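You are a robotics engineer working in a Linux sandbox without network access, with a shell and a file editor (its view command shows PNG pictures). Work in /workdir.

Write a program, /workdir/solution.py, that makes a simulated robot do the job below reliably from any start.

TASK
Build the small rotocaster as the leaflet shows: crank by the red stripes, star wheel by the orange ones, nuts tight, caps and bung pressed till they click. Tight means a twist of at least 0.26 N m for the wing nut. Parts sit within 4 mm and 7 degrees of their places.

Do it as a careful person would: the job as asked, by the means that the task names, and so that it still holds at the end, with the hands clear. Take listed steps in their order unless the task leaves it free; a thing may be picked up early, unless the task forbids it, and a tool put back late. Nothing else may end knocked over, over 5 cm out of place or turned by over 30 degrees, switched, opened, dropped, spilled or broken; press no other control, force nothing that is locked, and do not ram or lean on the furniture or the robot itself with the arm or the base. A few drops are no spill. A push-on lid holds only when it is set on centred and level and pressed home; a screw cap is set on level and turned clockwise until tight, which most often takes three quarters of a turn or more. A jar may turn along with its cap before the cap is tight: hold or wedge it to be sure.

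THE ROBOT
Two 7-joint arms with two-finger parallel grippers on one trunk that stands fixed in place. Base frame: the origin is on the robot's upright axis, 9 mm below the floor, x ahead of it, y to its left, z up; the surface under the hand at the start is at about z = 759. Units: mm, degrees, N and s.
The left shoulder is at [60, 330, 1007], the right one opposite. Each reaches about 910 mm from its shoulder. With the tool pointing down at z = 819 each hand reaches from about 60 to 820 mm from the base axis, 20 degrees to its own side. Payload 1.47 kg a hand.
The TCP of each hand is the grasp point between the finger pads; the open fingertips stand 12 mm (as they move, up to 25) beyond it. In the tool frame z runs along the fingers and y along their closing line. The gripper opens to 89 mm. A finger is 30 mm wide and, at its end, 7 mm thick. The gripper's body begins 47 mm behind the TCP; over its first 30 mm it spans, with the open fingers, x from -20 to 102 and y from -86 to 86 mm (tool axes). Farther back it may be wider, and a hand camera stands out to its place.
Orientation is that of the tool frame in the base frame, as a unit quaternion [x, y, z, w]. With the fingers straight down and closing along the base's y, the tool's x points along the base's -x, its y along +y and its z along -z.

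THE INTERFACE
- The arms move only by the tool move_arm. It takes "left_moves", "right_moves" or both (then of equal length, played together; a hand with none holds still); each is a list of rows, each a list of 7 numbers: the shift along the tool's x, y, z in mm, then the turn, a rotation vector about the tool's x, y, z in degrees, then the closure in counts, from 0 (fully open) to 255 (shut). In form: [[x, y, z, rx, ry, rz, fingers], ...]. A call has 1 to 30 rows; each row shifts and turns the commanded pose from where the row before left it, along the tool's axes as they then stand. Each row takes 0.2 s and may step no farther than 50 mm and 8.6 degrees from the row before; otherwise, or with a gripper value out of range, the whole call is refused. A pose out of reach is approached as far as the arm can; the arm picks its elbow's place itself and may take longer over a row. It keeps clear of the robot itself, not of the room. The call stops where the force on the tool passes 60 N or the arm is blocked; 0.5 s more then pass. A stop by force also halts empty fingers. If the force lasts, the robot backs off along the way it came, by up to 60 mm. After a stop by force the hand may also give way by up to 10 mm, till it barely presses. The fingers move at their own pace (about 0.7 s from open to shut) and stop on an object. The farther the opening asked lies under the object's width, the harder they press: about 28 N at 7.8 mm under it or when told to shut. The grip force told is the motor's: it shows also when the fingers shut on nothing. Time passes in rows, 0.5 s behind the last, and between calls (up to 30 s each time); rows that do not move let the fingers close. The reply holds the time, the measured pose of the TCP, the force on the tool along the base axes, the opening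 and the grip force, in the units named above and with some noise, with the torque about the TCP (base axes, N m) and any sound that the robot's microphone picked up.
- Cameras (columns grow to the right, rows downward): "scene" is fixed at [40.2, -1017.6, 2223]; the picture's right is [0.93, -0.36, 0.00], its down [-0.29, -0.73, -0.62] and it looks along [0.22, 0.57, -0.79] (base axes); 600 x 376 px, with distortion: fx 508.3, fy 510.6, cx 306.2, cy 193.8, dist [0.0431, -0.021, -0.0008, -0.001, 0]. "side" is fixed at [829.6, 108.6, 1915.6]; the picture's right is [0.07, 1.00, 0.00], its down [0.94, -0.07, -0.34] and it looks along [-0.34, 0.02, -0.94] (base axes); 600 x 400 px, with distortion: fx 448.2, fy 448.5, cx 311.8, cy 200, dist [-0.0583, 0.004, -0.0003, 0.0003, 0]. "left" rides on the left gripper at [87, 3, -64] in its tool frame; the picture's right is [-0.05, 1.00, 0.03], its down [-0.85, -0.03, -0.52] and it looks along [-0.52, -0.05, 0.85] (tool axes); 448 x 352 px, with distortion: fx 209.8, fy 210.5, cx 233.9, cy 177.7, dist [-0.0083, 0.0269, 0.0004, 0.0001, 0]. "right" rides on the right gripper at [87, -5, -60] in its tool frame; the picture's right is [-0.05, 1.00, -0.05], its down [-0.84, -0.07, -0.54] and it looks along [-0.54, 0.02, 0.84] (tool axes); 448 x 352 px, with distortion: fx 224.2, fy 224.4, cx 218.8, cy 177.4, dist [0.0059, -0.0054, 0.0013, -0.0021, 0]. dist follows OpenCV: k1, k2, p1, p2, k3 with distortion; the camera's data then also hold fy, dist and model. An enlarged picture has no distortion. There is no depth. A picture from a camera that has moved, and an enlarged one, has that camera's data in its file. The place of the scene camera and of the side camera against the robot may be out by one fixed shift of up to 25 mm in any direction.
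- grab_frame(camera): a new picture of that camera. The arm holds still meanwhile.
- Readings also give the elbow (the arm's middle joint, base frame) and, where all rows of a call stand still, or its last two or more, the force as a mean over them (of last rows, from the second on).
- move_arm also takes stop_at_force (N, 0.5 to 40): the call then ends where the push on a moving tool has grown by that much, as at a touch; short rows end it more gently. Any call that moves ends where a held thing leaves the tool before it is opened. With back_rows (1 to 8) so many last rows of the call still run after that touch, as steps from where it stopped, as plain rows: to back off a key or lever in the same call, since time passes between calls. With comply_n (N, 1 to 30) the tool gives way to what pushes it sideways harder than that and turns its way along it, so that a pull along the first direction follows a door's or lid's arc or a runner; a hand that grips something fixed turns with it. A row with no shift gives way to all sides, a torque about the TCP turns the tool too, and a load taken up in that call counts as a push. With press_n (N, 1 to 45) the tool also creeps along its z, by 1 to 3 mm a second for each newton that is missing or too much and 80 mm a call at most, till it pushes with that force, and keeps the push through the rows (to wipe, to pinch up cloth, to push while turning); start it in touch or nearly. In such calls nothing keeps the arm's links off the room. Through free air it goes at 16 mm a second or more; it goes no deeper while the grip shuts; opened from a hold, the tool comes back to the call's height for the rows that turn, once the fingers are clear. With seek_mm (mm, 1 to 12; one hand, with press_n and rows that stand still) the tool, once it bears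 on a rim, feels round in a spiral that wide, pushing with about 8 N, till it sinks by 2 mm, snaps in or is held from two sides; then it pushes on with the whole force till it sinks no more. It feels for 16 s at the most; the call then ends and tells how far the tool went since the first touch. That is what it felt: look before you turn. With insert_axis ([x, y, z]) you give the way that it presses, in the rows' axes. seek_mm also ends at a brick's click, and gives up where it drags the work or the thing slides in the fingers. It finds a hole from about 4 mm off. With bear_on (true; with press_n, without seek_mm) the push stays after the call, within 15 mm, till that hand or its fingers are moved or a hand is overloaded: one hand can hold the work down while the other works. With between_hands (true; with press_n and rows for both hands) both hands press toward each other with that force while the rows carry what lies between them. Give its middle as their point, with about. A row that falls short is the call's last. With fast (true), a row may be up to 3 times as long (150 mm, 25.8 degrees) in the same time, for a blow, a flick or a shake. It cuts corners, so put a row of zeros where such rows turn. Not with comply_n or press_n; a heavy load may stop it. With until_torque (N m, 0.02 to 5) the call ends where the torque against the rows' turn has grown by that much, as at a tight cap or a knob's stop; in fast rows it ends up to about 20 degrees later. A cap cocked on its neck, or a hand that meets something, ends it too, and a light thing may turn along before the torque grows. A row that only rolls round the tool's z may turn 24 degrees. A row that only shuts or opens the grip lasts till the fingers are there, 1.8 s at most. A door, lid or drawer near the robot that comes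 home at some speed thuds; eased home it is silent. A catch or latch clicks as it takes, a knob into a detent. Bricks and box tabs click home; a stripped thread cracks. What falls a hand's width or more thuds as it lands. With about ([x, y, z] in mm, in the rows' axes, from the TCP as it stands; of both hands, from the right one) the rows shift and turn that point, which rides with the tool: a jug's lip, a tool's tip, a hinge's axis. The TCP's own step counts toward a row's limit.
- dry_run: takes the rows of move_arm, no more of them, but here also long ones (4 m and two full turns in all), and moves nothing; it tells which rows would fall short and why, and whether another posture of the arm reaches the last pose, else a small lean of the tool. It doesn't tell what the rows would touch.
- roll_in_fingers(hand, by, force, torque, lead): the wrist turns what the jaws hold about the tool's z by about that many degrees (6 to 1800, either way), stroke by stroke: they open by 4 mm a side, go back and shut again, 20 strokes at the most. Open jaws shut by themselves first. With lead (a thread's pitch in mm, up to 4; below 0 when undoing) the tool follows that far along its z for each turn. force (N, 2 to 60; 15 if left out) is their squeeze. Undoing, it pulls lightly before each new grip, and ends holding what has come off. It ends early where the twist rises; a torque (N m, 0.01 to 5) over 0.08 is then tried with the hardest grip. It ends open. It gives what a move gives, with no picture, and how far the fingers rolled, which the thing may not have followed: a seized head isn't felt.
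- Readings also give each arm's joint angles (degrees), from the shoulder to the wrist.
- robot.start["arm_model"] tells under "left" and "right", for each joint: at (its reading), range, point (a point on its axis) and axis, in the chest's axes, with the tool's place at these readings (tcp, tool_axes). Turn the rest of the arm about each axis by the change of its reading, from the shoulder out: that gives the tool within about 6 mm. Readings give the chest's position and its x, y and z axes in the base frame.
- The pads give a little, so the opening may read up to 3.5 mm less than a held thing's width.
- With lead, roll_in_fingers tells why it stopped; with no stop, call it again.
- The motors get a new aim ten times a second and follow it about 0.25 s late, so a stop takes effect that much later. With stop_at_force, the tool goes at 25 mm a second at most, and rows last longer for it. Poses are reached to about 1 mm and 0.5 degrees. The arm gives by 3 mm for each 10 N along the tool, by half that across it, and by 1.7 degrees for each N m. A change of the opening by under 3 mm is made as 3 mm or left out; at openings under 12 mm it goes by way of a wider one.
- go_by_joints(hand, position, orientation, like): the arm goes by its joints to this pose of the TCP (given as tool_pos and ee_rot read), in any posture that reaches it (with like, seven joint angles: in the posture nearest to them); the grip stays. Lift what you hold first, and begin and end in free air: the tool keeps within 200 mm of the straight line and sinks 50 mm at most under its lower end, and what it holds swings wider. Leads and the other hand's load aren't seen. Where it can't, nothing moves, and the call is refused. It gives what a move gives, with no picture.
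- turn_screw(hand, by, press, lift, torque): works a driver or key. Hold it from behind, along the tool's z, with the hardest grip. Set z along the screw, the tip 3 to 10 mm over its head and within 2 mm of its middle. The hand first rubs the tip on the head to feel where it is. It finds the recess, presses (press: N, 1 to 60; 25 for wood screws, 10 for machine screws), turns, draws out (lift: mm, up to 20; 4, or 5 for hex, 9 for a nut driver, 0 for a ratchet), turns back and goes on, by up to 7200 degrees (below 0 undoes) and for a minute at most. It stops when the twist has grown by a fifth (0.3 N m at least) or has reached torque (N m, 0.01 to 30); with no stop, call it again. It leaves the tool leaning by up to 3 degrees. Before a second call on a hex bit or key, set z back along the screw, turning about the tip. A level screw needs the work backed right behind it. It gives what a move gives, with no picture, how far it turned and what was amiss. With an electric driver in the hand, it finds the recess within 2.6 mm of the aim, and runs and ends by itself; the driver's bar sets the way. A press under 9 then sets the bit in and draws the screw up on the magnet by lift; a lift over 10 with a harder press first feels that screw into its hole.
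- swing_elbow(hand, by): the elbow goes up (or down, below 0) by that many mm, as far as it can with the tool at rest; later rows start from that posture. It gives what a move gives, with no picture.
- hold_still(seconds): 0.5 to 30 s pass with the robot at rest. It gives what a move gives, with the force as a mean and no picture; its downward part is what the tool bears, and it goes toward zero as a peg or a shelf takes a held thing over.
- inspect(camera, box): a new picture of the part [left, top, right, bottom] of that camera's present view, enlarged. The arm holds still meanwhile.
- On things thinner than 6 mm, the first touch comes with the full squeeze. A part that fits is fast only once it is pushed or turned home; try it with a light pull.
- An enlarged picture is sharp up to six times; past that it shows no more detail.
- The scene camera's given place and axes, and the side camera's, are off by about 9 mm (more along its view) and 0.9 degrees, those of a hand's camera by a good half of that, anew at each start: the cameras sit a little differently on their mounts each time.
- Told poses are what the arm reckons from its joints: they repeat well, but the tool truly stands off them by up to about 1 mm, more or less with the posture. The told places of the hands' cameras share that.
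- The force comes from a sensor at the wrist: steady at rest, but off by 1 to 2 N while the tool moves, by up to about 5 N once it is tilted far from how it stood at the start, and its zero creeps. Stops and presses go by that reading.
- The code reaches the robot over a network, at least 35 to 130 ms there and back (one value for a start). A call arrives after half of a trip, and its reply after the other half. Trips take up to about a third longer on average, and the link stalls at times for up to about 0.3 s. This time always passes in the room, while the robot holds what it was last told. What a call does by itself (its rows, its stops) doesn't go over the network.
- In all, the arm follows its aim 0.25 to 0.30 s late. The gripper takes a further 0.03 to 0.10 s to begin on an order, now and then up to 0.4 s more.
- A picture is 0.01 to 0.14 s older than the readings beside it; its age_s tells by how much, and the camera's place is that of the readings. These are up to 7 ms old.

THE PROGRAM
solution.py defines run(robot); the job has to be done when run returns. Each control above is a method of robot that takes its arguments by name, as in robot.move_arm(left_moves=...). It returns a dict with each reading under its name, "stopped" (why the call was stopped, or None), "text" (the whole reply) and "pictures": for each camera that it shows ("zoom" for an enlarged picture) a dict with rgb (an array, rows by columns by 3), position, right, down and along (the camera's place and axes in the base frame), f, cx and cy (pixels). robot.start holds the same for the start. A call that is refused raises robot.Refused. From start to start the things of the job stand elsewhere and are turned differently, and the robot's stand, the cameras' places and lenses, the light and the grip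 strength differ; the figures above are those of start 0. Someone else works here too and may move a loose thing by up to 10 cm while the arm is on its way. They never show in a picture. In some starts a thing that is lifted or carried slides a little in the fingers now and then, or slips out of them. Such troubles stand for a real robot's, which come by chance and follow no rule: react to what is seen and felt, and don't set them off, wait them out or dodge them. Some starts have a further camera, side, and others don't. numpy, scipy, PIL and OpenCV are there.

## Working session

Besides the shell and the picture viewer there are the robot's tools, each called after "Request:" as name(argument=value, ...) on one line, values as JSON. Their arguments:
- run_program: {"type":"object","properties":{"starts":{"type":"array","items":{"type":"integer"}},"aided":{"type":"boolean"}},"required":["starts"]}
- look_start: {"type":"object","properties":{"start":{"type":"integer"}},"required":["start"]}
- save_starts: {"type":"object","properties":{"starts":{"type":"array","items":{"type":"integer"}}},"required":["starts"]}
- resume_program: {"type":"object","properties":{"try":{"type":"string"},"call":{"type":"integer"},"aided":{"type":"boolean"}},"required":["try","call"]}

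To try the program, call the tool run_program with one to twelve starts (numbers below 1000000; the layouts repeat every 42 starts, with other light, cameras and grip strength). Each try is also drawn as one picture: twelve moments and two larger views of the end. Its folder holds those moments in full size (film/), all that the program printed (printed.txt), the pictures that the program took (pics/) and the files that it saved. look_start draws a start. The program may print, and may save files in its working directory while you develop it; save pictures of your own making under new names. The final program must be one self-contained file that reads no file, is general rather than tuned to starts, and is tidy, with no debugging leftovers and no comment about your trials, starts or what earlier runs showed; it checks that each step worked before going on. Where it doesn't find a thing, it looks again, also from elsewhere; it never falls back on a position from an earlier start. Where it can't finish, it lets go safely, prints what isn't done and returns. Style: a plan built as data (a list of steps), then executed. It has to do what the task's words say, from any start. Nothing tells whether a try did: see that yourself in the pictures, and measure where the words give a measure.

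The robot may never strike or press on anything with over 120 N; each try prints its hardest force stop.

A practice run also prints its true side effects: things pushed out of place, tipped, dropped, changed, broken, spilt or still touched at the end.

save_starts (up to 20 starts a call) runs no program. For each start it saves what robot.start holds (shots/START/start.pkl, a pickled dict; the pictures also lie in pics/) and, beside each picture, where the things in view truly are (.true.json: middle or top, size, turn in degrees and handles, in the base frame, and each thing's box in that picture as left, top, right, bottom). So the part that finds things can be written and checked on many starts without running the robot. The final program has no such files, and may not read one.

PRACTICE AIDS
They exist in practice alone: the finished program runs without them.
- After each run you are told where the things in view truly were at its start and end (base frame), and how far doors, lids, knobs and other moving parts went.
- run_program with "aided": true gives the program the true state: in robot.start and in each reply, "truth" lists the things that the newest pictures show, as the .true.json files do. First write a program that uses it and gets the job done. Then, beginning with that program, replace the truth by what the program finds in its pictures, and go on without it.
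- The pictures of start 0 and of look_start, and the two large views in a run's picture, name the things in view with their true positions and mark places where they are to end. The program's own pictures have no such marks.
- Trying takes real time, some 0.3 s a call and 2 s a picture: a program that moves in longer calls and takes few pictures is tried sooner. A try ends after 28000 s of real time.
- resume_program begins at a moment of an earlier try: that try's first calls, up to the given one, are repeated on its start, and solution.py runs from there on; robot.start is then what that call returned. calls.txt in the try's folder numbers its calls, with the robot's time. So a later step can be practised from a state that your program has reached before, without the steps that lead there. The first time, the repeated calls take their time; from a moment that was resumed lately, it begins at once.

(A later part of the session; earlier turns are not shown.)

```bash
cd /workdir; cat src/d_arm.py
```

```text
# ---------------------------------------------------------------------------
# An arm with its gripper and camera
# ---------------------------------------------------------------------------

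FULL_GAP = 88.8
GIVE = 0.5  # mm that the arm yields for each newton
MOST_PRESS = 45  # N; a harder push has to be made by going deeper
DOWN = np.diag([1.0, -1.0, -1.0])


class Trouble(Exception):
    """Something didn't work out; the step is looked at afresh."""


def tool_axes(yaw, lean=(0, 0, 0)):
    """Fingers down with the camera toward `yaw`, then leaning by a rotation vector."""
    return turn(lean) @ turn(Z * yaw) @ DOWN


def yaw_of(T):
    """The yaw that the tool would have if it were set upright."""
    return heading(turn(unit(np.cross(Z, T[:3, 2])) * angle(-Z, T[:3, 2])) @ T[:3, 0])


def tip_reach(gap):
    """How far the fingertips stand beyond the TCP; the fingers swing on links."""
    return np.sqrt(55 ** 2 - ((gap - 18) / 2) ** 2) - 29.9


@functools.lru_cache(maxsize=None)
def hand_boxes(gap):
    """The hand as (low corner, high corner) boxes in the tool frame; the first four are the fingers."""
    tip, half = tip_reach(gap), gap / 2
    finger = np.array([[(-16, half, tip - 42), (16, half + 7, tip)],
                       [(-8.5, half, tip - 46), (8.5, half + 13.5, tip - 8)],
                       [(-14, half + 1, tip - 75), (14, half + 26, tip - 41)],
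                       [(-14, half + 1, tip - 85), (14, half + 38, tip - 49)],
                       [(-8, half + 1, tip - 95), (8, min(half + 51, 86), tip - 57)]])
    other = (finger * [1, -1, 1])
    fingers = np.stack([finger, np.sort(other, axis=1)], 1).reshape(-1, 2, 3)
    body = [[(-24, -52, -80), (24, 52, -47)], [(-40, -52, -160), (40, 52, -80)],
            [(-60, -17, -127), (-30, 17, -76)], [(70, -22, -108), (112, 22, -64)],
            [(35, -8, -130), (80, 8, -88)], [(-46, -46, -290), (46, 46, -160)]]
    return np.vstack([fingers, body])


def box_corners(boxes):
    picks = np.array(list(itertools.product((0, 1), repeat=3)))
    return boxes[:, picks, [0, 1, 2]].reshape(-1, 3)


def box_distance(boxes, points):
    """The least distance between any of the boxes and any of the points."""
    if not len(points):
        return np.inf
    apart = np.maximum(np.maximum(boxes[:, None, 0] - points, points - boxes[:, None, 1]), 0)
    return np.sqrt(np.einsum("bpj,bpj->bp", apart, apart).min())


def sensitivity(tool, pivots, axes):
    """How the tool shifts and turns for a degree about each of the axes."""
    return np.c_[np.radians(np.cross(axes, tool[:3, 3] - pivots)), axes].T


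class Arm:
    def __init__(self, robot, side):
        self.robot, self.side, self.reading = robot, side, robot.start
        self.outward = 1 if side == "left" else -1
        model = robot.start["arm_model"][side]
        chest = pose(robot.start["chest position"], np.array(robot.start["chest axes"]).T)
        self.zero, self.limits = np.array(model["at"]), np.array(model["range"])
        self.pivots, self.axes = carry(chest, model["point"]), unit(model["axis"]) @ chest[:3, :3].T
        self.zero_tool = chest @ pose(model["tcp"], np.array(model["tool_axes"]).T)
        self.shoulder, self.joint_errors = self.pivots[0], np.zeros(7)
        self.lens = View(robot.start["pictures"][side], self.tool)
        self.told_mount = self.mount = self.lens.mount
        self.table_tints = [(-0.12, 0.15, 4.5)]
        self.aim, self.doubt, self.closure = self.tool, 1.0, 0
        self.parking = pose((280, self.outward * 680, 1120), tool_axes(self.outward * 57))
        self.load, self.hold, self.held_gap = None, None, 0.0
        self.idle_force, self.idle_twist, self.heard = np.zeros(3), 0.0, ""

    @property
    def told_tool(self):
        return pose(self.read("tool_pos"), Rotation.from_quat(self.read("ee_rot")).as_matrix())

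    @property
    def tool(self):
        return nudged(self.told_tool, self.jacobian(self.read("joint angles")) @ self.joint_errors)

    @property
    def gap(self):
        return float(self.read("finger_gap"))

    @property
    def force(self):
        return self.read("contact_force") - self.idle_force

    @property
    def twist(self):
        """The torque against a clockwise turn, as seen from above."""
        return self.read("moment")[2] - self.idle_twist

    @property
    def wanted_gap(self):
        return FULL_GAP * (1 - self.closure / 255)

    def read(self, name):
        return np.array(self.reading[f"{self.side}_{name}"], float)

    # Kinematics

    def chain(self, joints):
        """The tool's pose and each joint's pivot and axis at these joint angles."""
        R, p, pivots, axes = np.eye(3), np.zeros(3), [], []
        for pivot, axis, by in zip(self.pivots, self.axes, joints - self.zero):
            pivots.append(R @ pivot + p)
            axes.append(R @ axis)
            R = R @ turn(axis * by)
            p = pivots[-1] - R @ pivot
        return pose(p, R) @ self.zero_tool, np.array(pivots), np.array(axes)

    def jacobian(self, joints):
        return sensitivity(*self.chain(joints))

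    def solve(self, T, joints):
        """Joint angles near the given ones that put the tool at T, or None."""
        weights = np.array([1, 1, 1, 4, 4, 4])
        for _ in range(30):
            tool, pivots, axes = self.chain(joints)
            error = twist_between(tool, T) * weights
            if np.abs(error).max() < 0.5:
                return joints
            J = sensitivity(tool, pivots, axes) * weights[:, None]
            step = J.T @ np.linalg.solve(J @ J.T + 0.02 * np.eye(6), error)
            joints = joints + step / max(1, np.abs(step).max() / 20)
        return None

    def adopt(self, mount, joint_errors):
        """Goes by this calibration from now on."""
        self.mount, self.joint_errors = mount, joint_errors
        self.aim, self.doubt = self.tool, 1.0

    def bearing(self, T):
        return heading(T[:3, 3] - self.shoulder)

    def elbow_up(self, T):
        """The elbow-up joint angles for a tool pose, or None."""
        wrist = T[:3, 3] - 247 * T[:3, 2] - self.shoulder
        if np.linalg.norm(wrist) > 720:
            return None
        bearing = heading(wrist)
        roll = wrap(yaw_of(T) - bearing)
        joints = self.solve(T, np.array([-self.outward * bearing, 10, 0, 105, 0, 65, self.outward * roll]))
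        return None if joints is None else np.r_[joints[:6], wrap(joints[6])]

    def posture(self, T):
        """The joint angles for a tool pose, or None if it is out of easy reach."""
        joints = self.elbow_up(T)
        return joints if joints is not None and self.slack(joints) > 0 else None

    def forearm(self, T):
        """Points from about the elbow to the wrist, with the tool at T."""
        back = T[:3, 3] - 247 * T[:3, 2]
        part_way = 0.42 * (back - self.shoulder)
        elbow = self.shoulder + part_way + Z * np.sqrt(max(295 ** 2 - part_way @ part_way, 0))
        return np.linspace(elbow, back + 76 * unit(np.cross(T[:3, 2], np.cross(elbow - back, T[:3, 2]))), 9)

    def slack(self, joints):
        """About how many degrees the joints keep from their ends, from odd postures, and from the other arm."""
        ends = np.minimum(joints - self.limits[:, 0], self.limits[:, 1] - joints)
        from_other_arm = np.linalg.norm((self.chain(joints)[1] - self.shoulder * [1, -1, 1])[:, :2], axis=1).min()
        return min(ends.min() - 4, ends[6] - 12, joints[1] + 66, 62 - abs(joints[2]), joints[3] - 40, 140 - joints[5],
                   (from_other_arm - 270) / 3)

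    def within_reach(self, T):
        """T, drawn toward the shoulder or pushed off it as far as the wrist needs."""
        wrist = T[:3, 3] - 247 * T[:3, 2] - self.shoulder
        out, farthest = np.hypot(*wrist[:2]), np.sqrt(max(655 ** 2 - wrist[2] ** 2, 250 ** 2))
        if not 210 < out < farthest and self.posture(T) is None:
            return shifted(T, unit(wrist * [1, 1, 0]) * (np.clip(out, 210, farthest) - out))
        return T

    def way_to(self, T):
        """The tool's poses while the joints turn evenly from where they are to their elbow-up angles for T."""
        now, then = self.read("joint angles"), self.elbow_up(T)
        if then is None:
            raise Trouble(f"the {self.side} arm can't reach that far")
        steps = int((np.abs(then - now) / [3, 3, 3, 3, 6, 6, 7.5]).max()) + 2
        return [self.aim, *[self.chain(joints)[0] for joints in np.linspace(now, then, steps)[1:-1]], T]

    # Moving

    def rows(self, path, stride):
        """Rows of move_arm that lead from the commanded pose through the poses of the path."""
        rows, here = [], self.aim
        for T in path:
            shift, by = T[:3, 3] - here[:3, 3], rotvec(inverse(here) @ T)
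            n = int(np.ceil(max(np.linalg.norm(shift) / stride, np.linalg.norm(by) / 8.4) - 1e-6))
            if np.abs([*shift, *by[:2]]).max() < 1e-6:
                shift, by, n = 0 * shift, by * Z, int(np.ceil(abs(by[2]) / 23))
            rows += [[*shift / n @ here[:3, :3] @ turn(by * i / n), *by / n] for i in range(n)]
            here = T
        return rows

    def set_gap(self, gap):
        """The opening that the fingers take from the next move on."""
        self.closure = int(np.clip(round(255 * (1 - gap / FULL_GAP)), 0, 255))

    def call(self, control, **arguments):
        try:
            reply = getattr(self.robot, control)(**arguments)
        except self.robot.Refused as refusal:
            raise Trouble(f"the {self.side} arm refused: {refusal}") from refusal
        self.heard += reply.get("heard") or ""
        return reply

    def note(self, reading):
        """Takes in the reply to a move; returns why the move was stopped, if it was."""
        self.reading = reading
        if self.load and self.gap < 0.6 * self.held_gap:
            thing, self.load, self.aim, self.doubt = self.load, None, self.tool, 9.0
            thing.pose, thing.astray = self.tool @ self.hold, True
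            raise Trouble(f"the {thing.name} has slipped out of the fingers")
        return reading["stopped"]

    def send(self, rows, **options):
        rows = [[float(v) for v in row] + [self.closure] for row in rows]
        return self.note(self.call("move_arm", **{self.side + "_moves": rows}, **options))

    def move(self, *path, stride=45, **options):
        """Goes through free air; True unless something stopped it."""
        rows = self.rows(path, stride) + [[0] * 6]
        self.doubt += (0.003 * np.linalg.norm(path[-1][:3, 3] - self.aim[:3, 3])) ** 2 + 1e-3
        self.aim = path[-1]
        if any(self.send(rows[i:i + 30], **options) for i in range(0, len(rows), 30)):
            self.aim, self.doubt = self.tool, 1.0
            return False
        miss = twist_between(self.aim, self.tool)
        arrived = np.abs(miss).max() < 2.5 or self.doubt > 5
        gain = self.doubt / (self.doubt + 0.12) if arrived else 1.0
        self.aim = nudged(self.aim, miss * np.repeat([gain, max(gain, 0.5)], 3))
        self.doubt = 0.12 * gain
        return arrived

    def settle(self, T, point, way):
        """Goes to T, and tries again while this point of the tool ends off the line along `way`."""
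        for _ in range(4):
            self.move(T)
            miss = carry(T, point) - carry(self.tool, point)
            if np.linalg.norm(np.cross(miss, way)) < 0.35 and abs(miss @ way) < 3:
                return
            T = shifted(T, -0.4 * way)
        if np.linalg.norm(miss) > 3:
            raise Trouble(f"the {self.side} hand can't get to its place")

    def tare(self):
        self.idle_force, self.idle_twist = self.read("contact_force"), self.read("moment")[2]

    def advance(self, way, distance, force, stride=4.0):
        """Goes straight on till it is pushed back with this force; True if it was."""
        n = int(np.clip(distance / stride, 1, 29)) + 1
        touched = self.send([[*way @ self.aim[:3, :3] * distance / n, 0, 0, 0]] * n, stop_at_force=force)
        gone = (self.tool - self.aim)[:3, 3] @ way if touched else distance
        self.aim = shifted(self.aim, way * gone)
        return bool(touched)

    def press(self, way, force, path=(), rest=5, **options):
        """Pushes along `way` with this force, all along the path; returns why it was stopped, if it was."""
        rows = self.rows(path, 3) + [[0] * 6] * rest
        stopped = self.send(rows, press_n=float(np.clip(force - self.idle_force @ way, 1, MOST_PRESS)),
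                            insert_axis=(way @ self.aim[:3, :3]).tolist(), **options)
        aim = path[-1] if path else self.aim
        self.aim = self.tool if stopped else shifted(aim, way * (((self.tool - aim)[:3, 3] - GIVE * self.force) @ way))
        self.doubt = 9.0
        if force > MOST_PRESS and not stopped:
            self.move(shifted(self.aim, way * (force - MOST_PRESS) * 0.3), stride=0.5)
        return stopped

    def yielded(self, way):
        """The commanded pose, moved so as to take most of the sideways strain off the hand."""
        return shifted(self.aim, 0.25 * (self.force - way * (self.force @ way)))

    def ease(self, way):
        """Stops pushing."""
        self.press(way, 1, rest=4 + int(np.linalg.norm(self.force) / 6))
        self.move(self.tool, stride=3)

    def room_to_roll(self, sense):
        """How many degrees the wrist may still roll clockwise (+1) or the other way (-1)."""
        return 158 + sense * self.outward * self.read("joint angles")[6]

    def grip(self, gap):
        """Opens or shuts the fingers; returns the opening that they reach."""
        self.set_gap(gap)
        self.send([[0] * 6] * 2)
        return self.gap

    def rejoin(self, T):
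        """Goes to T by the joints, ending elbow-up; False if there is no way."""
        joints = self.posture(T)
        T = nudged(T, -self.jacobian(joints) @ self.joint_errors)
        try:
            reading = self.call("go_by_joints", hand=self.side, position=T[:3, 3].tolist(), like=joints.tolist(),
                                orientation=Rotation.from_matrix(T[:3, :3]).as_quat().tolist())
        except Trouble:
            return False
        stopped = self.note(reading)
        self.aim, self.doubt = self.tool, 1.0
        if stopped:
            raise Trouble(f"the {self.side} arm was held up on its way")
        return True

    # Looking

    def fingers(self):
        """The fingers as a shape, to tell what they hide; a little enlarged unless that would cover a thin load."""
        margin = np.array([-0.7, -0.2, -0.2] if 1.5 < self.gap < 6 else [1.2] * 3)
        return Screen([box(*extents.T) for extents in hand_boxes(self.gap)[:6] + [-margin, margin]])

    def picture(self, window=None):
        """A picture from the hand: all of it, or the window (left, top, right, bottom) enlarged."""
        if window is None:
            picture = self.call("grab_frame", camera=self.side)["pictures"][self.side]
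        else:
            window = [int(round(v)) for v in window]
            picture = self.call("inspect", camera=self.side, box=window)["pictures"]["zoom"]
        told, jacobian = camera_pose(picture) @ inverse(self.told_mount), self.jacobian(self.read("joint angles"))
        view = View(picture, nudged(told, jacobian @ self.joint_errors), self.mount)
        view.arm, view.fingers, view.told, view.jacobian = self, self.fingers(), told, jacobian
        return view

    def look(self, points, margin=1.25):
        """An enlarged picture that takes in these points."""
        size = self.lens.size
        pixels = np.clip(self.lens.project(points, self.tool @ self.mount), 0, size)
        half = size * np.clip((np.ptp(pixels, axis=0) * margin / size).max(), 1 / 6, 0.995) / 2
        middle = np.clip((pixels.min(0) + pixels.max(0)) / 2, half, size - half)
        return self.picture([*middle - half, *middle + half])

    def with_camera_at(self, eye, R):
        return pose(eye - R @ self.mount[:3, 3], R)
```

```bash
cd /workdir; cat src/g_planning.py
```

```text
# ---------------------------------------------------------------------------
# Choosing the arm and the grip
# ---------------------------------------------------------------------------

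# A point between the pads, the closing line, the width there, how far the fingertips may go past
# the point, and how much worse this grip is than the best.
Grip = collections.namedtuple("Grip", "point axis width deepest cost", defaults=(0,))
CAP_GRIPS = [Grip((0, 0, 11), X, 38.6, 8), Grip((0, 0, 14), Y, 14.2, 5.5, 1)]
MOULD_GRIPS = [Grip((0, 0, 16), Y, 53.8, 11), Grip((0, 0, 16), X, 69.8, 11, 1)]
GRIPS = {
    "peg": [Grip((0, 0, 38), Y, 14, 14), Grip((0, 0, 23.6), Z, 47.2, 3.5, 6)],
    "rest": [Grip((0, 0, 102), Y, 36, 20), Grip((0, 0, 100), X, 80, 20, 4)],
    "upright": [Grip((0, 0, 125), Y, 15, 20), Grip((0, 0, 134), X, 28, 8, 2),
                Grip((0, 0, 30), X, 60, 5.5, 5), Grip((0, 0, 95), X, 46.5, 5.5, 12)],
    "outer frame": [grip for a, b in itertools.product((1, -1), repeat=2) for grip in (
        Grip((106.5 * a, 38 * b, 17), X, 14.2, 14), Grip((36 * a, 78.1 * b, 8), Y, 14, 5.5, 3))],
    "inner frame": [Grip((x, y, 17), Y, 12.1, 14) for x in (-27, 27) for y in (-52.15, 52.15)],
    "blue cap": CAP_GRIPS, "black cap": CAP_GRIPS,
    "crank": [Grip((35, -52, 0), Y, 17.8, 5.5), Grip((8, 0, 0), X, 16, 5.5, 2)],
    "star wheel": [Grip((0, 0, 17), X, 42.4, 36), Grip((0, 0, 13), Y, 14, 14, 1)],
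    "lower mould": MOULD_GRIPS, "upper mould": MOULD_GRIPS,
    "batten": [Grip((0, 0, 5.5), Y, 32, 3.5), Grip((28, 0, 5.5), Y, 32, 3.5, 3), Grip((24, 12, 5), Z, 10, 5.5, 4)],
    "wing nut": [Grip((0, 0, 16), Y, 3.2, 3.5), Grip((0, 1.5, 12), X, 37.4, 3.5, 6)],
    "bung": [Grip((0, 0, 18), Y, 18, 8), Grip((0, 0, 10.6), Z, 31.2, 5.5, 6)],
}
DEPTHS, SIDE_SHIFTS = (36, 20, 14, 11, 8, 5.5, 3.5, 1.5), (0, -6, 6, -11, 11)
MOST_LEAN, MOST_COST, RELAY_COST = 62, 45, 15
HOP = 6  # how far over the table a part may be let go when the fingers touch down first
RIGHTING = {"wing nut": 28, "batten": 55}  # tilts from which these parts drop into their usual attitude

# hold is the part's pose in the tool frame; start and goal are its poses before and after.
Transfer = collections.namedtuple("Transfer", "cost arm hold width start goal")
# The level stretch that a part comes in by, from its goal, and whether it must be held by its first
# grip, with the tool on its axis.
Arrival = collections.namedtuple("Arrival", "back coaxial", defaults=(0 * Z, False))


def alike(thing, T):
    """All poses in which the thing looks as it does at T."""
    middle = thing.shape.middle
    return [T @ pose(middle - R @ middle, R) for R in KINDS[thing.name].symmetry]


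def lies_as_usual(thing):
    return any(T[2, :3] @ up > 0.95 for T in alike(thing, thing.pose) for up in KINDS[thing.name].ups)


def lean_cost(T):
    """Leaning is bad, the more so with the camera low; pads that slope can't be trusted."""
    camera, slope, along = np.moveaxis(T[..., 2, :3], -1, 0)
    lean = np.degrees(np.arccos(np.clip(-along, -1, 1)))
    cost = (lean / 18) ** 2 + 4 * np.minimum(camera, 0) ** 2 + 40 * slope ** 2
    return np.where(lean < MOST_LEAN, cost, np.inf)


def reach_cost(obstacles, arm, T, points):
    """How awkward it is for the arm to come down to T from where these points of the tool clear everything."""
    slack = np.inf
    for P in (T, shifted(T, Z * max(obstacles.rise(arm, T, points), 50))):
        joints = arm.posture(P)
        if joints is None:
            return np.inf
        slack = min(slack, arm.slack(joints))
    return np.inf if obstacles.under_forearm(arm, T) else 0.2 * max(20 - slack, 0) + 3 * max(5 - slack, 0)


def room_cost(obstacles, T, width, back=0 * Z):
    """How tight it is for the hand at T, shut and a little open, coming from above and then from `back`."""
    room = obstacles.clearance(T, width)
    for offset in (0 * Z, back + 12 * Z, back + 35 * Z, back + 80 * Z) + (back,) * bool(back.any()):
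        if room > 1.2:
            room = min(room, obstacles.clearance(shifted(T, offset), min(width + 6, FULL_GAP)))
    return max(4 - room, 0) if room > 1.2 else np.inf


def mishap_cost(bench, T):
    """Tool poses at which things keep going wrong are shunned."""
    mishaps = sum((np.abs(twist_between(T, U)) < [20, 20, 20, 17, 17, 17]).all() for U in bench.mishaps)
    return min(2 * mishaps ** 2, 18)


def level_back(T, length):
    """The level shift that takes the tool at T backward by so much."""
    return -length * unit(T[:3, 2] * [1, 1, 0])


def easiest(bench, poses, gap, *touched, run_up=0):
    """The arm, and that one of the tool poses, which it reaches best without touching other things."""
    obstacles, best = bench.obstacles(*touched), (np.inf, None, None)
    for T, arm in itertools.product(sorted(poses, key=lean_cost), bench.arms):
        cost = lean_cost(T) + mishap_cost(bench, T) + (arm is not bench.active)
        if cost < best[0]:
            cost += reach_cost(obstacles, arm, T, hand_points(0))
        if cost < best[0]:
            cost += room_cost(obstacles, T, gap, level_back(T, run_up))
            best = min(best, (cost, arm, T), key=lambda entry: entry[0])
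    if best[1] is None:
        raise Trouble("neither hand can get there")
    bench.venture = [best[2]]
    return best[1:]


def seats(bench, grip, R):
    """(cost, tool pose within the part) for each way to seat the pads at a grip; the best comes first."""
    point, reach = np.array(grip.point) * bench.scale, tip_reach(grip.width * bench.scale)
    return sorted(((0.15 * abs(aside) + 3 * np.log(grip.deepest / depth + 1) - 2,
                    pose(point + R @ [aside, 0, depth * bench.scale - reach], R))
                   for depth in DEPTHS if depth <= grip.deepest for aside in SIDE_SHIFTS), key=lambda seat: seat[0])


def orientations(grip):
    """The ways in which the tool may point at a grip, as rotations within the part."""
    for side, tilt in itertools.product((1, -1), np.arange(0, 360, 7.5)):
        y, z = side * grip.axis, turn(grip.axis * tilt) @ (X if grip.axis[2] else -Z)
        yield np.column_stack([np.cross(y, z), y, z])


def free_spots(bench, thing):
    """Roomy places on the table: a handy one for each arm, and two that both may reach."""
    free = cv2.morphologyEx(np.uint8(bench.bare > 0.5), cv2.MORPH_CLOSE, np.ones((5, 5)))
    for other in bench.things:
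        if other is not thing:
            paint(free, footprint(other), 0)
    room = cv2.distanceTransform(free, cv2.DIST_L2, 5) * CELL - 0.9 * thing.shape.radius
    points = cell_points(bench.table)
    stretch = [np.abs(np.linalg.norm((points - arm.shoulder)[..., :2], axis=-1) - 450) for arm in bench.arms]
    spots, taken = [], room < 5
    for awkward in (np.maximum(*stretch),) * 2 + tuple(stretch):
        worth = np.minimum(room, 70) - np.maximum(awkward - 60, 0) / 3 - np.linalg.norm(points - thing.middle, axis=-1) / 30
        if not taken.all():
            spots.append(points[~taken][worth[~taken].argmax()])
            taken = taken | (np.linalg.norm(points - spots[-1], axis=-1) < 60)
    return spots


def lying(thing, spots, up):
    """Poses in which the thing can be set down at the spots with this axis up."""
    shape = thing.shape
    return [pose(spot - R @ shape.middle * [1, 1, 0] - Z * (shape.vertices @ R[2]).min(), R)
            for spot in spots for R in attitudes(up, KINDS[thing.name].symmetry, 45)]


def drops(thing, T):
    """The poses in which the thing may be let go so as to end at T."""
    tilt = RIGHTING.get(thing.name, 0) * (T[2, 2] > 0.5 and not lies_as_usual(thing))
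    return [shifted(T @ pose(R=turn(X * by)), Z * (HOP + 0.4 * tilt)) for by in sorted({tilt, -tilt})]


def route_cost(route):
    return sum(transfer.cost + RELAY_COST for transfer in route) - RELAY_COST if route else np.inf


class Planner:
    """Finds ways to move one thing while all else stands still."""

    def __init__(self, bench, thing):
        self.bench, self.thing, self.obstacles, self.known = bench, thing, bench.obstacles(thing), {}
        self.itself = Obstacles([Thing(thing.name, thing.shape, np.eye(4))], -np.inf)

    def can_take(self):
        return bool(self.transfer([self.thing.pose], [self.thing.pose]))

    def recall(self, function, *arguments):
        key = (function, *[np.int32(a * 100 + 1e6 + 0.3).tobytes() if isinstance(a, np.ndarray) else a for a in arguments])
            self.known[key] = function(*arguments)

    def reach(self, arm, T):
        points = np.vstack([hand_points(40), Z * 25 - T[2, :3] * np.ptp(self.thing.shape.vertices[:, 2])])
        return reach_cost(self.obstacles, arm, T, points) + mishap_cost(self.bench, T)

    def best_end(self, arm, poses, grasp, seat, width, back, worst):
        """(cost, pose) for that one of the part's poses at which the arm holds it best."""
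        best, leans = (np.inf, None), lean_cost(poses @ grasp)
        for i in np.argsort(leans.round(2), kind="stable"):
            cost = leans[i]
            if cost < worst:
                cost += max(self.recall(self.reach, arm, shifted(poses[i] @ grasp, back * k)) for k in (0, 1))
            if cost < worst:
                cost += self.recall(room_cost, self.obstacles, poses[i] @ seat, width, back)
            if cost < worst:
                best, worst = (cost, poses[i]), cost - 1 - (len(poses) > 8) * 2
        return best

    def transfer(self, starts, goals, arrival=Arrival(), worst=MOST_COST, *arms):
        """The best way to bring the thing with one grip from one of the starts to one of the goals, or None."""
        ends = [np.array([U for T in poses for U in alike(self.thing, T)]) for poses in (starts, goals)]
        order, worst, best = np.argsort([len(poses) for poses in ends]), min(worst, MOST_COST), None
        options = [([lean_cost(poses @ pose(R=R)).min() for poses in ends] + [grip.cost], grip, R)
                   for grip in GRIPS[self.thing.name][:1 if arrival.coaxial else None] for R in orientations(grip)]
        for least, grip, R in sorted(options, key=lambda option: sum(option[0])):
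            width = grip.width * self.bench.scale
            ways = seats(self.bench, grip, R) if sum(least) < worst and width < FULL_GAP - 2 else []
            if arrival.coaxial:
                ways = [(cost, seat) for cost, seat in ways if np.abs(seat[:2, 2:]).max() < 0.01]
            for (seat_cost, seat), arm in itertools.product(ways, arms or self.bench.arms):
                costs, chosen = least + [seat_cost + 0.4 * (arm is not self.bench.active)], [None, None]
                if sum(costs) >= worst or self.recall(self.itself.clearance, seat, width + 3) < 1:
                    continue
                for i in order:
                    if sum(costs) < worst:
                        costs[i], chosen[i] = self.best_end(
                            arm, ends[i], ways[0][1], seat, width, arrival.back * i, worst - sum(costs) + costs[i])
                if sum(costs) < worst:
                    worst, best = sum(costs) - 0.3, Transfer(sum(costs), arm, inverse(seat), width, *chosen)
        return best

    def stops(self):
        """For each axis that may point up, the poses in which the thing can be set down on its way."""
        kind, spots = KINDS[self.thing.name], self.recall(free_spots, self.bench, self.thing)
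        return [lying(self.thing, spots, up) for up in kind.ups + kind.odd_ups * (not lies_as_usual(self.thing)) if spots]

    def direct(self, goal, arrival, worst):
        """The best route of one transfer; [] if there is none."""
        only = self.transfer([self.thing.pose], [goal], arrival, worst)
        return [only] if only else []

    def relayed(self, goal, arrival, worst):
        """A route by way of the table that ends with the best grip there is; [] if there is none."""
        best = []
        for stops, arm in itertools.product(self.stops(), self.bench.arms):
            last = worst > RELAY_COST + 3 and self.transfer(stops, [goal], arrival, worst - RELAY_COST, arm)
            if last:
                seat = inverse(last.hold)
                stops = [U for T in stops for U in drops(self.thing, T) if self.best_end(
                    arm, np.array(alike(self.thing, T)), seat, seat, last.width, 0 * Z, last.cost + 3)[0] < np.inf]
                first = stops and self.transfer([self.thing.pose], stops, Arrival(), worst - RELAY_COST - last.cost)
                if first:
                    best, worst = [first, last], route_cost([first, last])
        return best

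    def detour(self, goal, arrival, worst):
        """The first of as many transfers as it takes, found by working back from the goal; None if none do."""
        stops, goals, first = sum(self.stops(), []), [goal], None
        while goals and not first:
            onward = [self.transfer([T], goals, arrival, worst) for T in stops]
            goals, arrival = [U for T in itertools.compress(stops, onward) for U in drops(self.thing, T)], Arrival()
            stops = [T for T, leg in zip(stops, onward) if not leg]
            first = self.transfer([self.thing.pose], goals) if goals else None
        return first
```

```bash
cd /workdir; cat src/e_bench.py; cat src/b_parts.py
```

```text
# ---------------------------------------------------------------------------
# The bench: what stands on it, and how to get about without touching it
# ---------------------------------------------------------------------------

CELL, CORNER, CELLS = 5, np.array([-100, -1000]), (280, 400)
USUAL_TABLE = 750
FOREARM = 110  # the room that the forearm needs round its axis
SLIDE = 30  # how far a load may slide down in the fingers unnoticed


def cells(points):
    return tuple(np.clip((points[:, :2] - CORNER) / CELL + 0.5, 0, np.array(CELLS) - 1).astype(int).T)


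def cell_points(z):
    return np.dstack([*(np.indices(CELLS) * CELL + CORNER[:, None, None]), np.full(CELLS, z)])


@functools.lru_cache(maxsize=None)
def hand_points(gap):
    """Points at most 45 mm apart throughout the hand."""
    return np.vstack([list(itertools.product(*[np.linspace(a, b, int((b - a) / 45) + 2) for a, b in extents.T]))
                      for extents in hand_boxes(gap)])


class Thing:
    def __init__(self, name, shape, T):
        self.name, self.shape, self.pose = name, shape, T
        self.astray = False  # it has left its pose, and must be searched for
        self.examined = False  # its pose was worked out from several sides
        self.fast = False  # it was heard or felt to be fast in its place
        self.host, self.place = None, None  # what it is built onto, and where it belongs within that

    @property
    def middle(self):
        return carry(self.pose, self.shape.middle)

    @property
    def corners(self):
        return carry(self.pose, self.shape.vertices)


def footprint(thing, margin=0):
    """The cells under a thing's corners, as pixels of a map."""
    return np.array(cells(thing.corners + margin * unit((thing.corners - thing.middle) * [1, 1, 0]))[::-1]).T


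class Obstacles:
    """The table, the robot's trunk and some things, as they stand at one moment."""

    def __init__(self, things, table):
        self.things, self.table = things, table
        self.points = np.vstack([np.zeros((1, 3))] + [carry(thing.pose, thing.shape.skin) for thing in things])

    def heights(self):
        heights = np.full(CELLS, self.table + (0 if self.things else 200), np.float32)
        heights[cell_points(0)[..., 0] < 110] = 1080
        np.maximum.at(heights, cells(self.points), self.points[:, 2])
        return cv2.dilate(heights, cv2.getStructuringElement(cv2.MORPH_ELLIPSE, (13, 13)))

    def clearance(self, T, gap):
        """How far the hand at T keeps from everything, up to 12 mm."""
        boxes = hand_boxes(gap)
        corners = carry(T, box_corners(boxes))
        room = min(corners[:, 2].min() - self.table, 12)
        if room > 0:
            near = ((self.points > corners.min(0) - room) & (self.points < corners.max(0) + room)).all(1)
            room = min(room, box_distance(boxes, carry(inverse(T), self.points[near])))
        for thing in self.things:
            near = np.linalg.norm(corners - thing.middle, axis=1) < thing.shape.radius + room
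            if room > 0 and near.any():
                room = min(room, thing.shape.outside(carry(inverse(thing.pose), corners[near])))
        return room

    def under_forearm(self, arm, T):
        """How far the things beneath stand up into the forearm's way, with the tool at T."""
        apart = self.points[self.points[:, 2] > self.table + 40][::3, None] - arm.forearm(T)
        chords = FOREARM ** 2 - (apart[..., :2] ** 2).sum(-1)
        return (apart[..., 2][chords > 0] + np.sqrt(chords[chords > 0])).max(initial=0)

    def rise(self, arm, T, points):
        """How far the tool must rise from T for these points of its frame, and the forearm, to pass over everything."""
        points = carry(T, points)
        return max((self.heights[cells(points)] - points[:, 2]).max() + 22, self.under_forearm(arm, T))


class Bench:
    def __init__(self, robot):
        self.arms = [Arm(robot, side) for side in ("left", "right")]
        self.active, self.doubted, self.shapes = None, False, {}
        self.venture, self.mishaps = [], []  # the tool pose now aimed at, and those at which something went wrong
        self.latest = None  # the step that was done last
        self.letdowns = []  # the points at which a part seemed to lie, but didn't
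        self.forget()

    def forget(self):
        """Drops all that was learnt from pictures."""
        self.things, self.placed, self.scale, self.leaflet_size = [], {}, 1.0, 1.0
        self.table, self.bare = USUAL_TABLE, np.zeros(CELLS, np.float32)
        for arm in self.arms:
            arm.adopt(arm.told_mount, np.zeros(7))

    def shape(self, name):
        scale = self.leaflet_size if name == "leaflet" else self.scale
        if (name, scale) not in self.shapes:
            self.shapes[name, scale] = Shape(SOLIDS[name], scale)
        return self.shapes[name, scale]

    def sized(self, T):
        """A pose within the nominal kit, for the kit at hand."""
        return pose(T[:3, 3] * self.scale, T[:3, :3])

    def add(self, name, T):
        self.things.append(Thing(name, self.shape(name), T))
        return self.things[-1]

    def named(self, name):
        return [thing for thing in self.present() if thing.name == name]

    def present(self, *left_out):
        return [thing for thing in self.things if thing not in left_out and not thing.astray]

    def screens(self, *left_out):
        return [(thing.shape, thing.pose) for thing in self.present(*left_out)]

    def obstacles(self, *left_out):
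        return Obstacles(self.present(*left_out), self.table)

    def table_outline(self):
        bare = cv2.erode(np.uint8(self.bare > 0.5), np.ones((3, 3))) > 0
        return cv2.convexHull(np.float32(cell_points(0)[bare][:, :2]))

    def shun_venture(self):
        """Makes the tool pose last aimed at less likely to be chosen again."""
        self.mishaps, self.venture = self.mishaps + self.venture, []

    def shift(self, thing, T):
        """Notes that a thing, with all that is built on it, is at T."""
        for rider in self.things:
            if rider.host is thing:
                self.shift(rider, T @ inverse(thing.pose) @ rider.pose)
        thing.pose = pose(T[:3, 3], turn(rotvec(T)))

    def unbuild(self, thing):
        """Notes that a thing is no part of the build."""
        thing.host, self.placed = None, {label: part for label, part in self.placed.items() if part is not thing}

    def bulk(self, arm, slide=0):
        """Points throughout the hand and its load, in the tool frame."""
        points = [hand_points(0), hand_points(int(max(arm.gap, arm.wanted_gap)))]
        if arm.load:
            load = carry(arm.hold, arm.load.shape.skin[::3])
            points += [load, load + Z * slide, load - arm.aim[2, :3] * slide]
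        return np.vstack(points)

    def over(self, arm, T, least, slide=0):
        """T, raised by at least so much, and till the hand and its load are above everything."""
        return arm.within_reach(shifted(T, Z * max(self.obstacles(arm.load).rise(arm, T, self.bulk(arm, slide)), least)))

    def route(self, arm, T, obstacles):
        """Poses that lead over everything on the way from where the hand is, and down to T."""
        path, points = arm.way_to(T), self.bulk(arm, SLIDE)
        lifts = np.array([max(obstacles.rise(arm, P, points) + 15, 0) for P in path])
        lifts = np.minimum(np.maximum.accumulate(lifts), np.maximum.accumulate(lifts[::-1])[::-1])
        path = [arm.within_reach(shifted(P, Z * lift)) for P, lift in zip(path, lifts)]
        return [shifted(P, Z * max(obstacles.rise(arm, P, points), 0)) for P in path] + [T]

    def swing(self, arm, T, obstacles):
        """Goes to T by the joints, if their plain way there is short and clear; True if it did."""
        if arm.posture(T) is None:
            return False
        tools, points = np.array(arm.way_to(T)), self.bulk(arm, SLIDE)
        track, line = tools[:, :3, 3], np.linspace(arm.aim[:3, 3], T[:3, 3], len(tools))
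        return (np.linalg.norm(track - line, axis=1).max() < 170 and track[:, 2].min() > line[:, 2].min() - 35
                and all(obstacles.rise(arm, P, points) < 10 for P in tools) and arm.rejoin(T))

    def travel(self, arm, T):
        """Takes the hand to T, a pose with free air above it, once the other arm is out of the way.

        Long stretches are gone by the joints, which keeps the elbow up.
        """
        if self.active not in (None, arm):
            self.park(self.active)
        self.active, obstacles, raised = arm, self.obstacles(arm.load), self.over(arm, arm.aim, 0, SLIDE)
        if np.linalg.norm((raised - arm.aim)[:3, 3]) > 5 or not arm.load and abs(arm.gap - arm.wanted_gap) > 5:
            arm.move(raised)
        path = self.route(arm, T, obstacles)
        while path:
            gone = next((n for n in range(len(path), 4, -1) if self.swing(arm, path[n - 1], obstacles)), 0)
            if not gone and not arm.move(*path[:5]) and len(path) <= 5:
                raise Trouble(f"the {arm.side} arm was held up on its way")
            del path[:gone or 5]

    def park(self, arm):
        self.travel(arm, arm.parking)
        self.active = None
# ---------------------------------------------------------------------------
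# The kit, at its nominal size
# ---------------------------------------------------------------------------


def fork(floor, y, colour):
    """The two prongs of an open bearing."""
    outline = [(4.4, floor), (14, floor), (14, floor + 9), (6.4, floor + 9), (4.4, floor + 7)]
    return mirrored("x", prism("y", outline, y, colour))


def axles(axis, root, drive):
    """A frame's stub axles; the one toward `drive` (+1 or -1) has a collar and a square end."""
    def stub(diameter, start, end, sign=drive):
        return rod(axis, diameter, (sign * start, sign * end), "steel", at=(0, 18))

    square, tip = rectangle(8, (14, 22)), rectangle(5, (15.5, 20.5))
    start, shoulder, collar, plain_end = root
    return [stub(14, start, shoulder), stub(14, start, shoulder, -drive), stub(8, shoulder, collar),
            stub(8, shoulder, plain_end, -drive), stub(11, collar, collar + 4),
            loft(axis, {drive * (collar + 4): square, drive * (collar + 20): square, drive * (collar + 22): tip},
                 "steel")]


SOLIDS = {
    "board": [
        box(339.8, 219.6, (3.4, 21), "wood",
            holes=[*mirrored("y", box(81, (49.6, 86.6), (9, 21))), rod("z", 14.5, (7, 21), at=(22, 0))]),
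        *mirrored("x", box((74.4, 106.7), 202.3, (21, 25), "slate"),
                  box((111.3, 148.9), 95.4, (21, 43), "pale", holes=[box((122.4, 137.8), 60.7, (21, 43))])),
        box((152.2, 167.3), 212.3, (21, 21.3), "red"), box(120.6, (-106.4, -92), (21, 21.3), "orange")],
    "rack": [box(230, 90, (0, 26), "wood",
                 holes=[box((-55.3, -7), 15.3, (18, 26)), box((22, 38), 61.5, (8, 26)), box((82, 98), 61.5, (8, 26))])],
    "peg": [lathed("z", {0: 12, 1: 14.1, 46.2: 14.1, 47.2: 12.1}, "ochre")],
    "rest": [box(79.6, 35.6, (0, 118.6), "green")],
    "upright": [
        prism("y", [(-30, 0), (30, 0), (30, 46), (14, 124), (-14, 124), (-30, 46)], (-7.5, 7.5), "pale"),
        box(28, 15, (124, 133), "pale"), *fork(133, (-7.5, 7.5), "pale")],
    "outer frame": [
        *mirrored("x", box((99.4, 113.6), 170.2, (0, 27.6), "pale")),
        *mirrored("y", box(198.8, (71.1, 85.1), (0, 13.8), "pale"), *fork(13.8, (71.1, 85.1), "white")),
        box((100.3, 112.7), 166.4, (27.6, 27.9), "red"), *axles("x", (113.6, 120.8, 139, 141), 1)],
    "inner frame": [
        *mirrored("x", box((63.2, 75.2), 116.2, (0, 13.8), "pale"),
                  lathed("z", {13.8: 6, 67.5: 6, 69: 4}, "steel", at=(50.2, 0))),
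        *mirrored("y", box(126.4, (46.1, 58.2), (0, 25.6), "pale")),
        box(126.4, 68, (0, 13.8), "wood", holes=[box(71, 55.2, (6, 13.8))]),
        box(122.4, (-57.3, -47), (25.6, 25.9), "orange"), *axles("y", (58.2, 68.5, 87, 88), -1)],
    "crank": [box((0.4, 15.6), 17.2, 17.2, "red", holes=[prism("x", rectangle(8.4, 8.4), (0.4, 15.6))]),
              box((9.4, 15.6), (-61.9, -8.6), 17.2, "red"), rod("x", 17.8, (15.6, 52.8), "black", at=(-52, 0))],
    "star wheel": [
        box(18, 14, 18, "orange", holes=[prism("y", rectangle(8.5, 8.5), (-7, 7))]),
        *mirrored("x", *mirrored("z", prism("y", [(9, 4.8), (21.2, 17), (17, 21.2), (4.8, 9)], (-7, 7),
                                            "orange")))],
    "lower mould": [
        box(69.8, 53.8, (0, 21.8), "white", holes=[rod("z", 34.8, (8, 21.8))]),
        *mirrored("x", *mirrored("y", lathed("z", {21.8: 8.8, 27: 5.3}, "white", at=(27, 19))))],
    "upper mould": [box(69.8, 53.8, (0, 21.8), "white",
                        holes=[rod("z", 13, (14, 21.8)), rod("z", 34.8, (0, 14))])],
    "batten": [box(128, 32, (0, 10), "brown",
                   holes=[rod("z", 20.8, (0, 10)), *mirrored("x", rod("z", 7, (0, 10), at=(50.2, 0)))])],
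    "wing nut": [
        rod("z", 19.4, (0, 2.2), "steel", holes=[rod("z", 6.7, (0, 2.2))]),
        rod("z", 13.3, (2.2, 10.2), "steel", holes=[rod("z", 6.7, (2.2, 10.2))]),
        *mirrored("x", prism("y", [(5.3, 2), (12.3, 4.4), (18.7, 10.9), (18.7, 17.9), (16.2, 21.4), (10.4, 21.4),
                                   (5.3, 10)], (-1.55, 1.55), "steel"))],
    "bung": [rod("z", 12.4, (-5, 0), "yellow"), lathed("z", {0: 18, 24.1: 18, 26.2: 14}, "yellow")],
}
SOLIDS.update({colour + " cap": [box(38.6, 14.2, (8, 19.8), colour),
                                 *mirrored("x", box((14.5, 19.3), 14.2, (0, 8), colour))]
               for colour in ("blue", "black")})
IN_RACK = [("upright", pose((x, 0, 8), turn(Z * 90))) for x in (30, 90)] + [("bung", pose((-90, 0, 28)))]
SOLIDS["full rack"] = SOLIDS["rack"] + [solid.moved(T) for name, T in IN_RACK for solid in SOLIDS[name]]
RACK_PLACES = IN_RACK + [("star wheel", pose((-31, 0, 39.7)))]
SOLIDS["leaflet"] = [prism("y", [(0, 0), (4, 0), (139, 290), (135, 290)], (-207, 207), "paper"),
                     box((4, 188), 414, (0, 2), "paper")]
# The leaflet's drawing of the finished job from above: x runs to its right, y up the page.
TOP_VIEW = pose((22, -134, 47), np.column_stack([-Y, unit([135, 0, 290]), unit([-290, 0, 135])]))

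# For each kind of thing: how many there are, the colour it is spotted by, the turns that leave it
# unchanged, the axes that point up as it is laid out, and those that may do so after a fall.
ROUND = [turn(Z * a) for a in range(0, 360, 30)]
SINGLE, HALF_TURN = ROUND[:1], ROUND[::6]
BRICK = [A @ B for A in HALF_TURN for B in (np.eye(3), turn(X * 180))]
Kind = collections.namedtuple("Kind", "count colour symmetry ups odd_ups", defaults=([Z], []))
KINDS = {
    "outer frame": Kind(1, "red", SINGLE),
    "inner frame": Kind(1, "orange", SINGLE),
    "rest": Kind(2, "green", BRICK, [Z], [Y, X]),
    "upright": Kind(2, "pale", HALF_TURN, [Z], [Y, unit([6, 0, -1])]),
    "bung": Kind(1, "yellow", ROUND, [Z], [X, -Z]),
    "batten": Kind(1, "brown", BRICK, [Z], [Y]),
    "crank": Kind(1, "red", SINGLE, [Z], [-Z, unit([1, -0.17, 0])]),
    "star wheel": Kind(1, "orange", [A @ turn(Y * a) for A in BRICK for a in (0, 90)], [Z, Y]),
    "upper mould": Kind(1, "white", HALF_TURN, [Z], [Y, X, -Z]),
    "lower mould": Kind(1, "white", HALF_TURN, [Z], [Y, X, -Z]),
    "peg": Kind(1, "ochre", [A @ B for A in ROUND for B in BRICK[:2]], [Z], [X]),
    "blue cap": Kind(2, "blue", HALF_TURN, [Z, Y], [X, -Z]),
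    "black cap": Kind(2, "black", HALF_TURN, [Z, Y], [X, -Z]),
    "wing nut": Kind(2, "steel", HALF_TURN, [Z], [unit([0, 1, -0.41])]),
}
```

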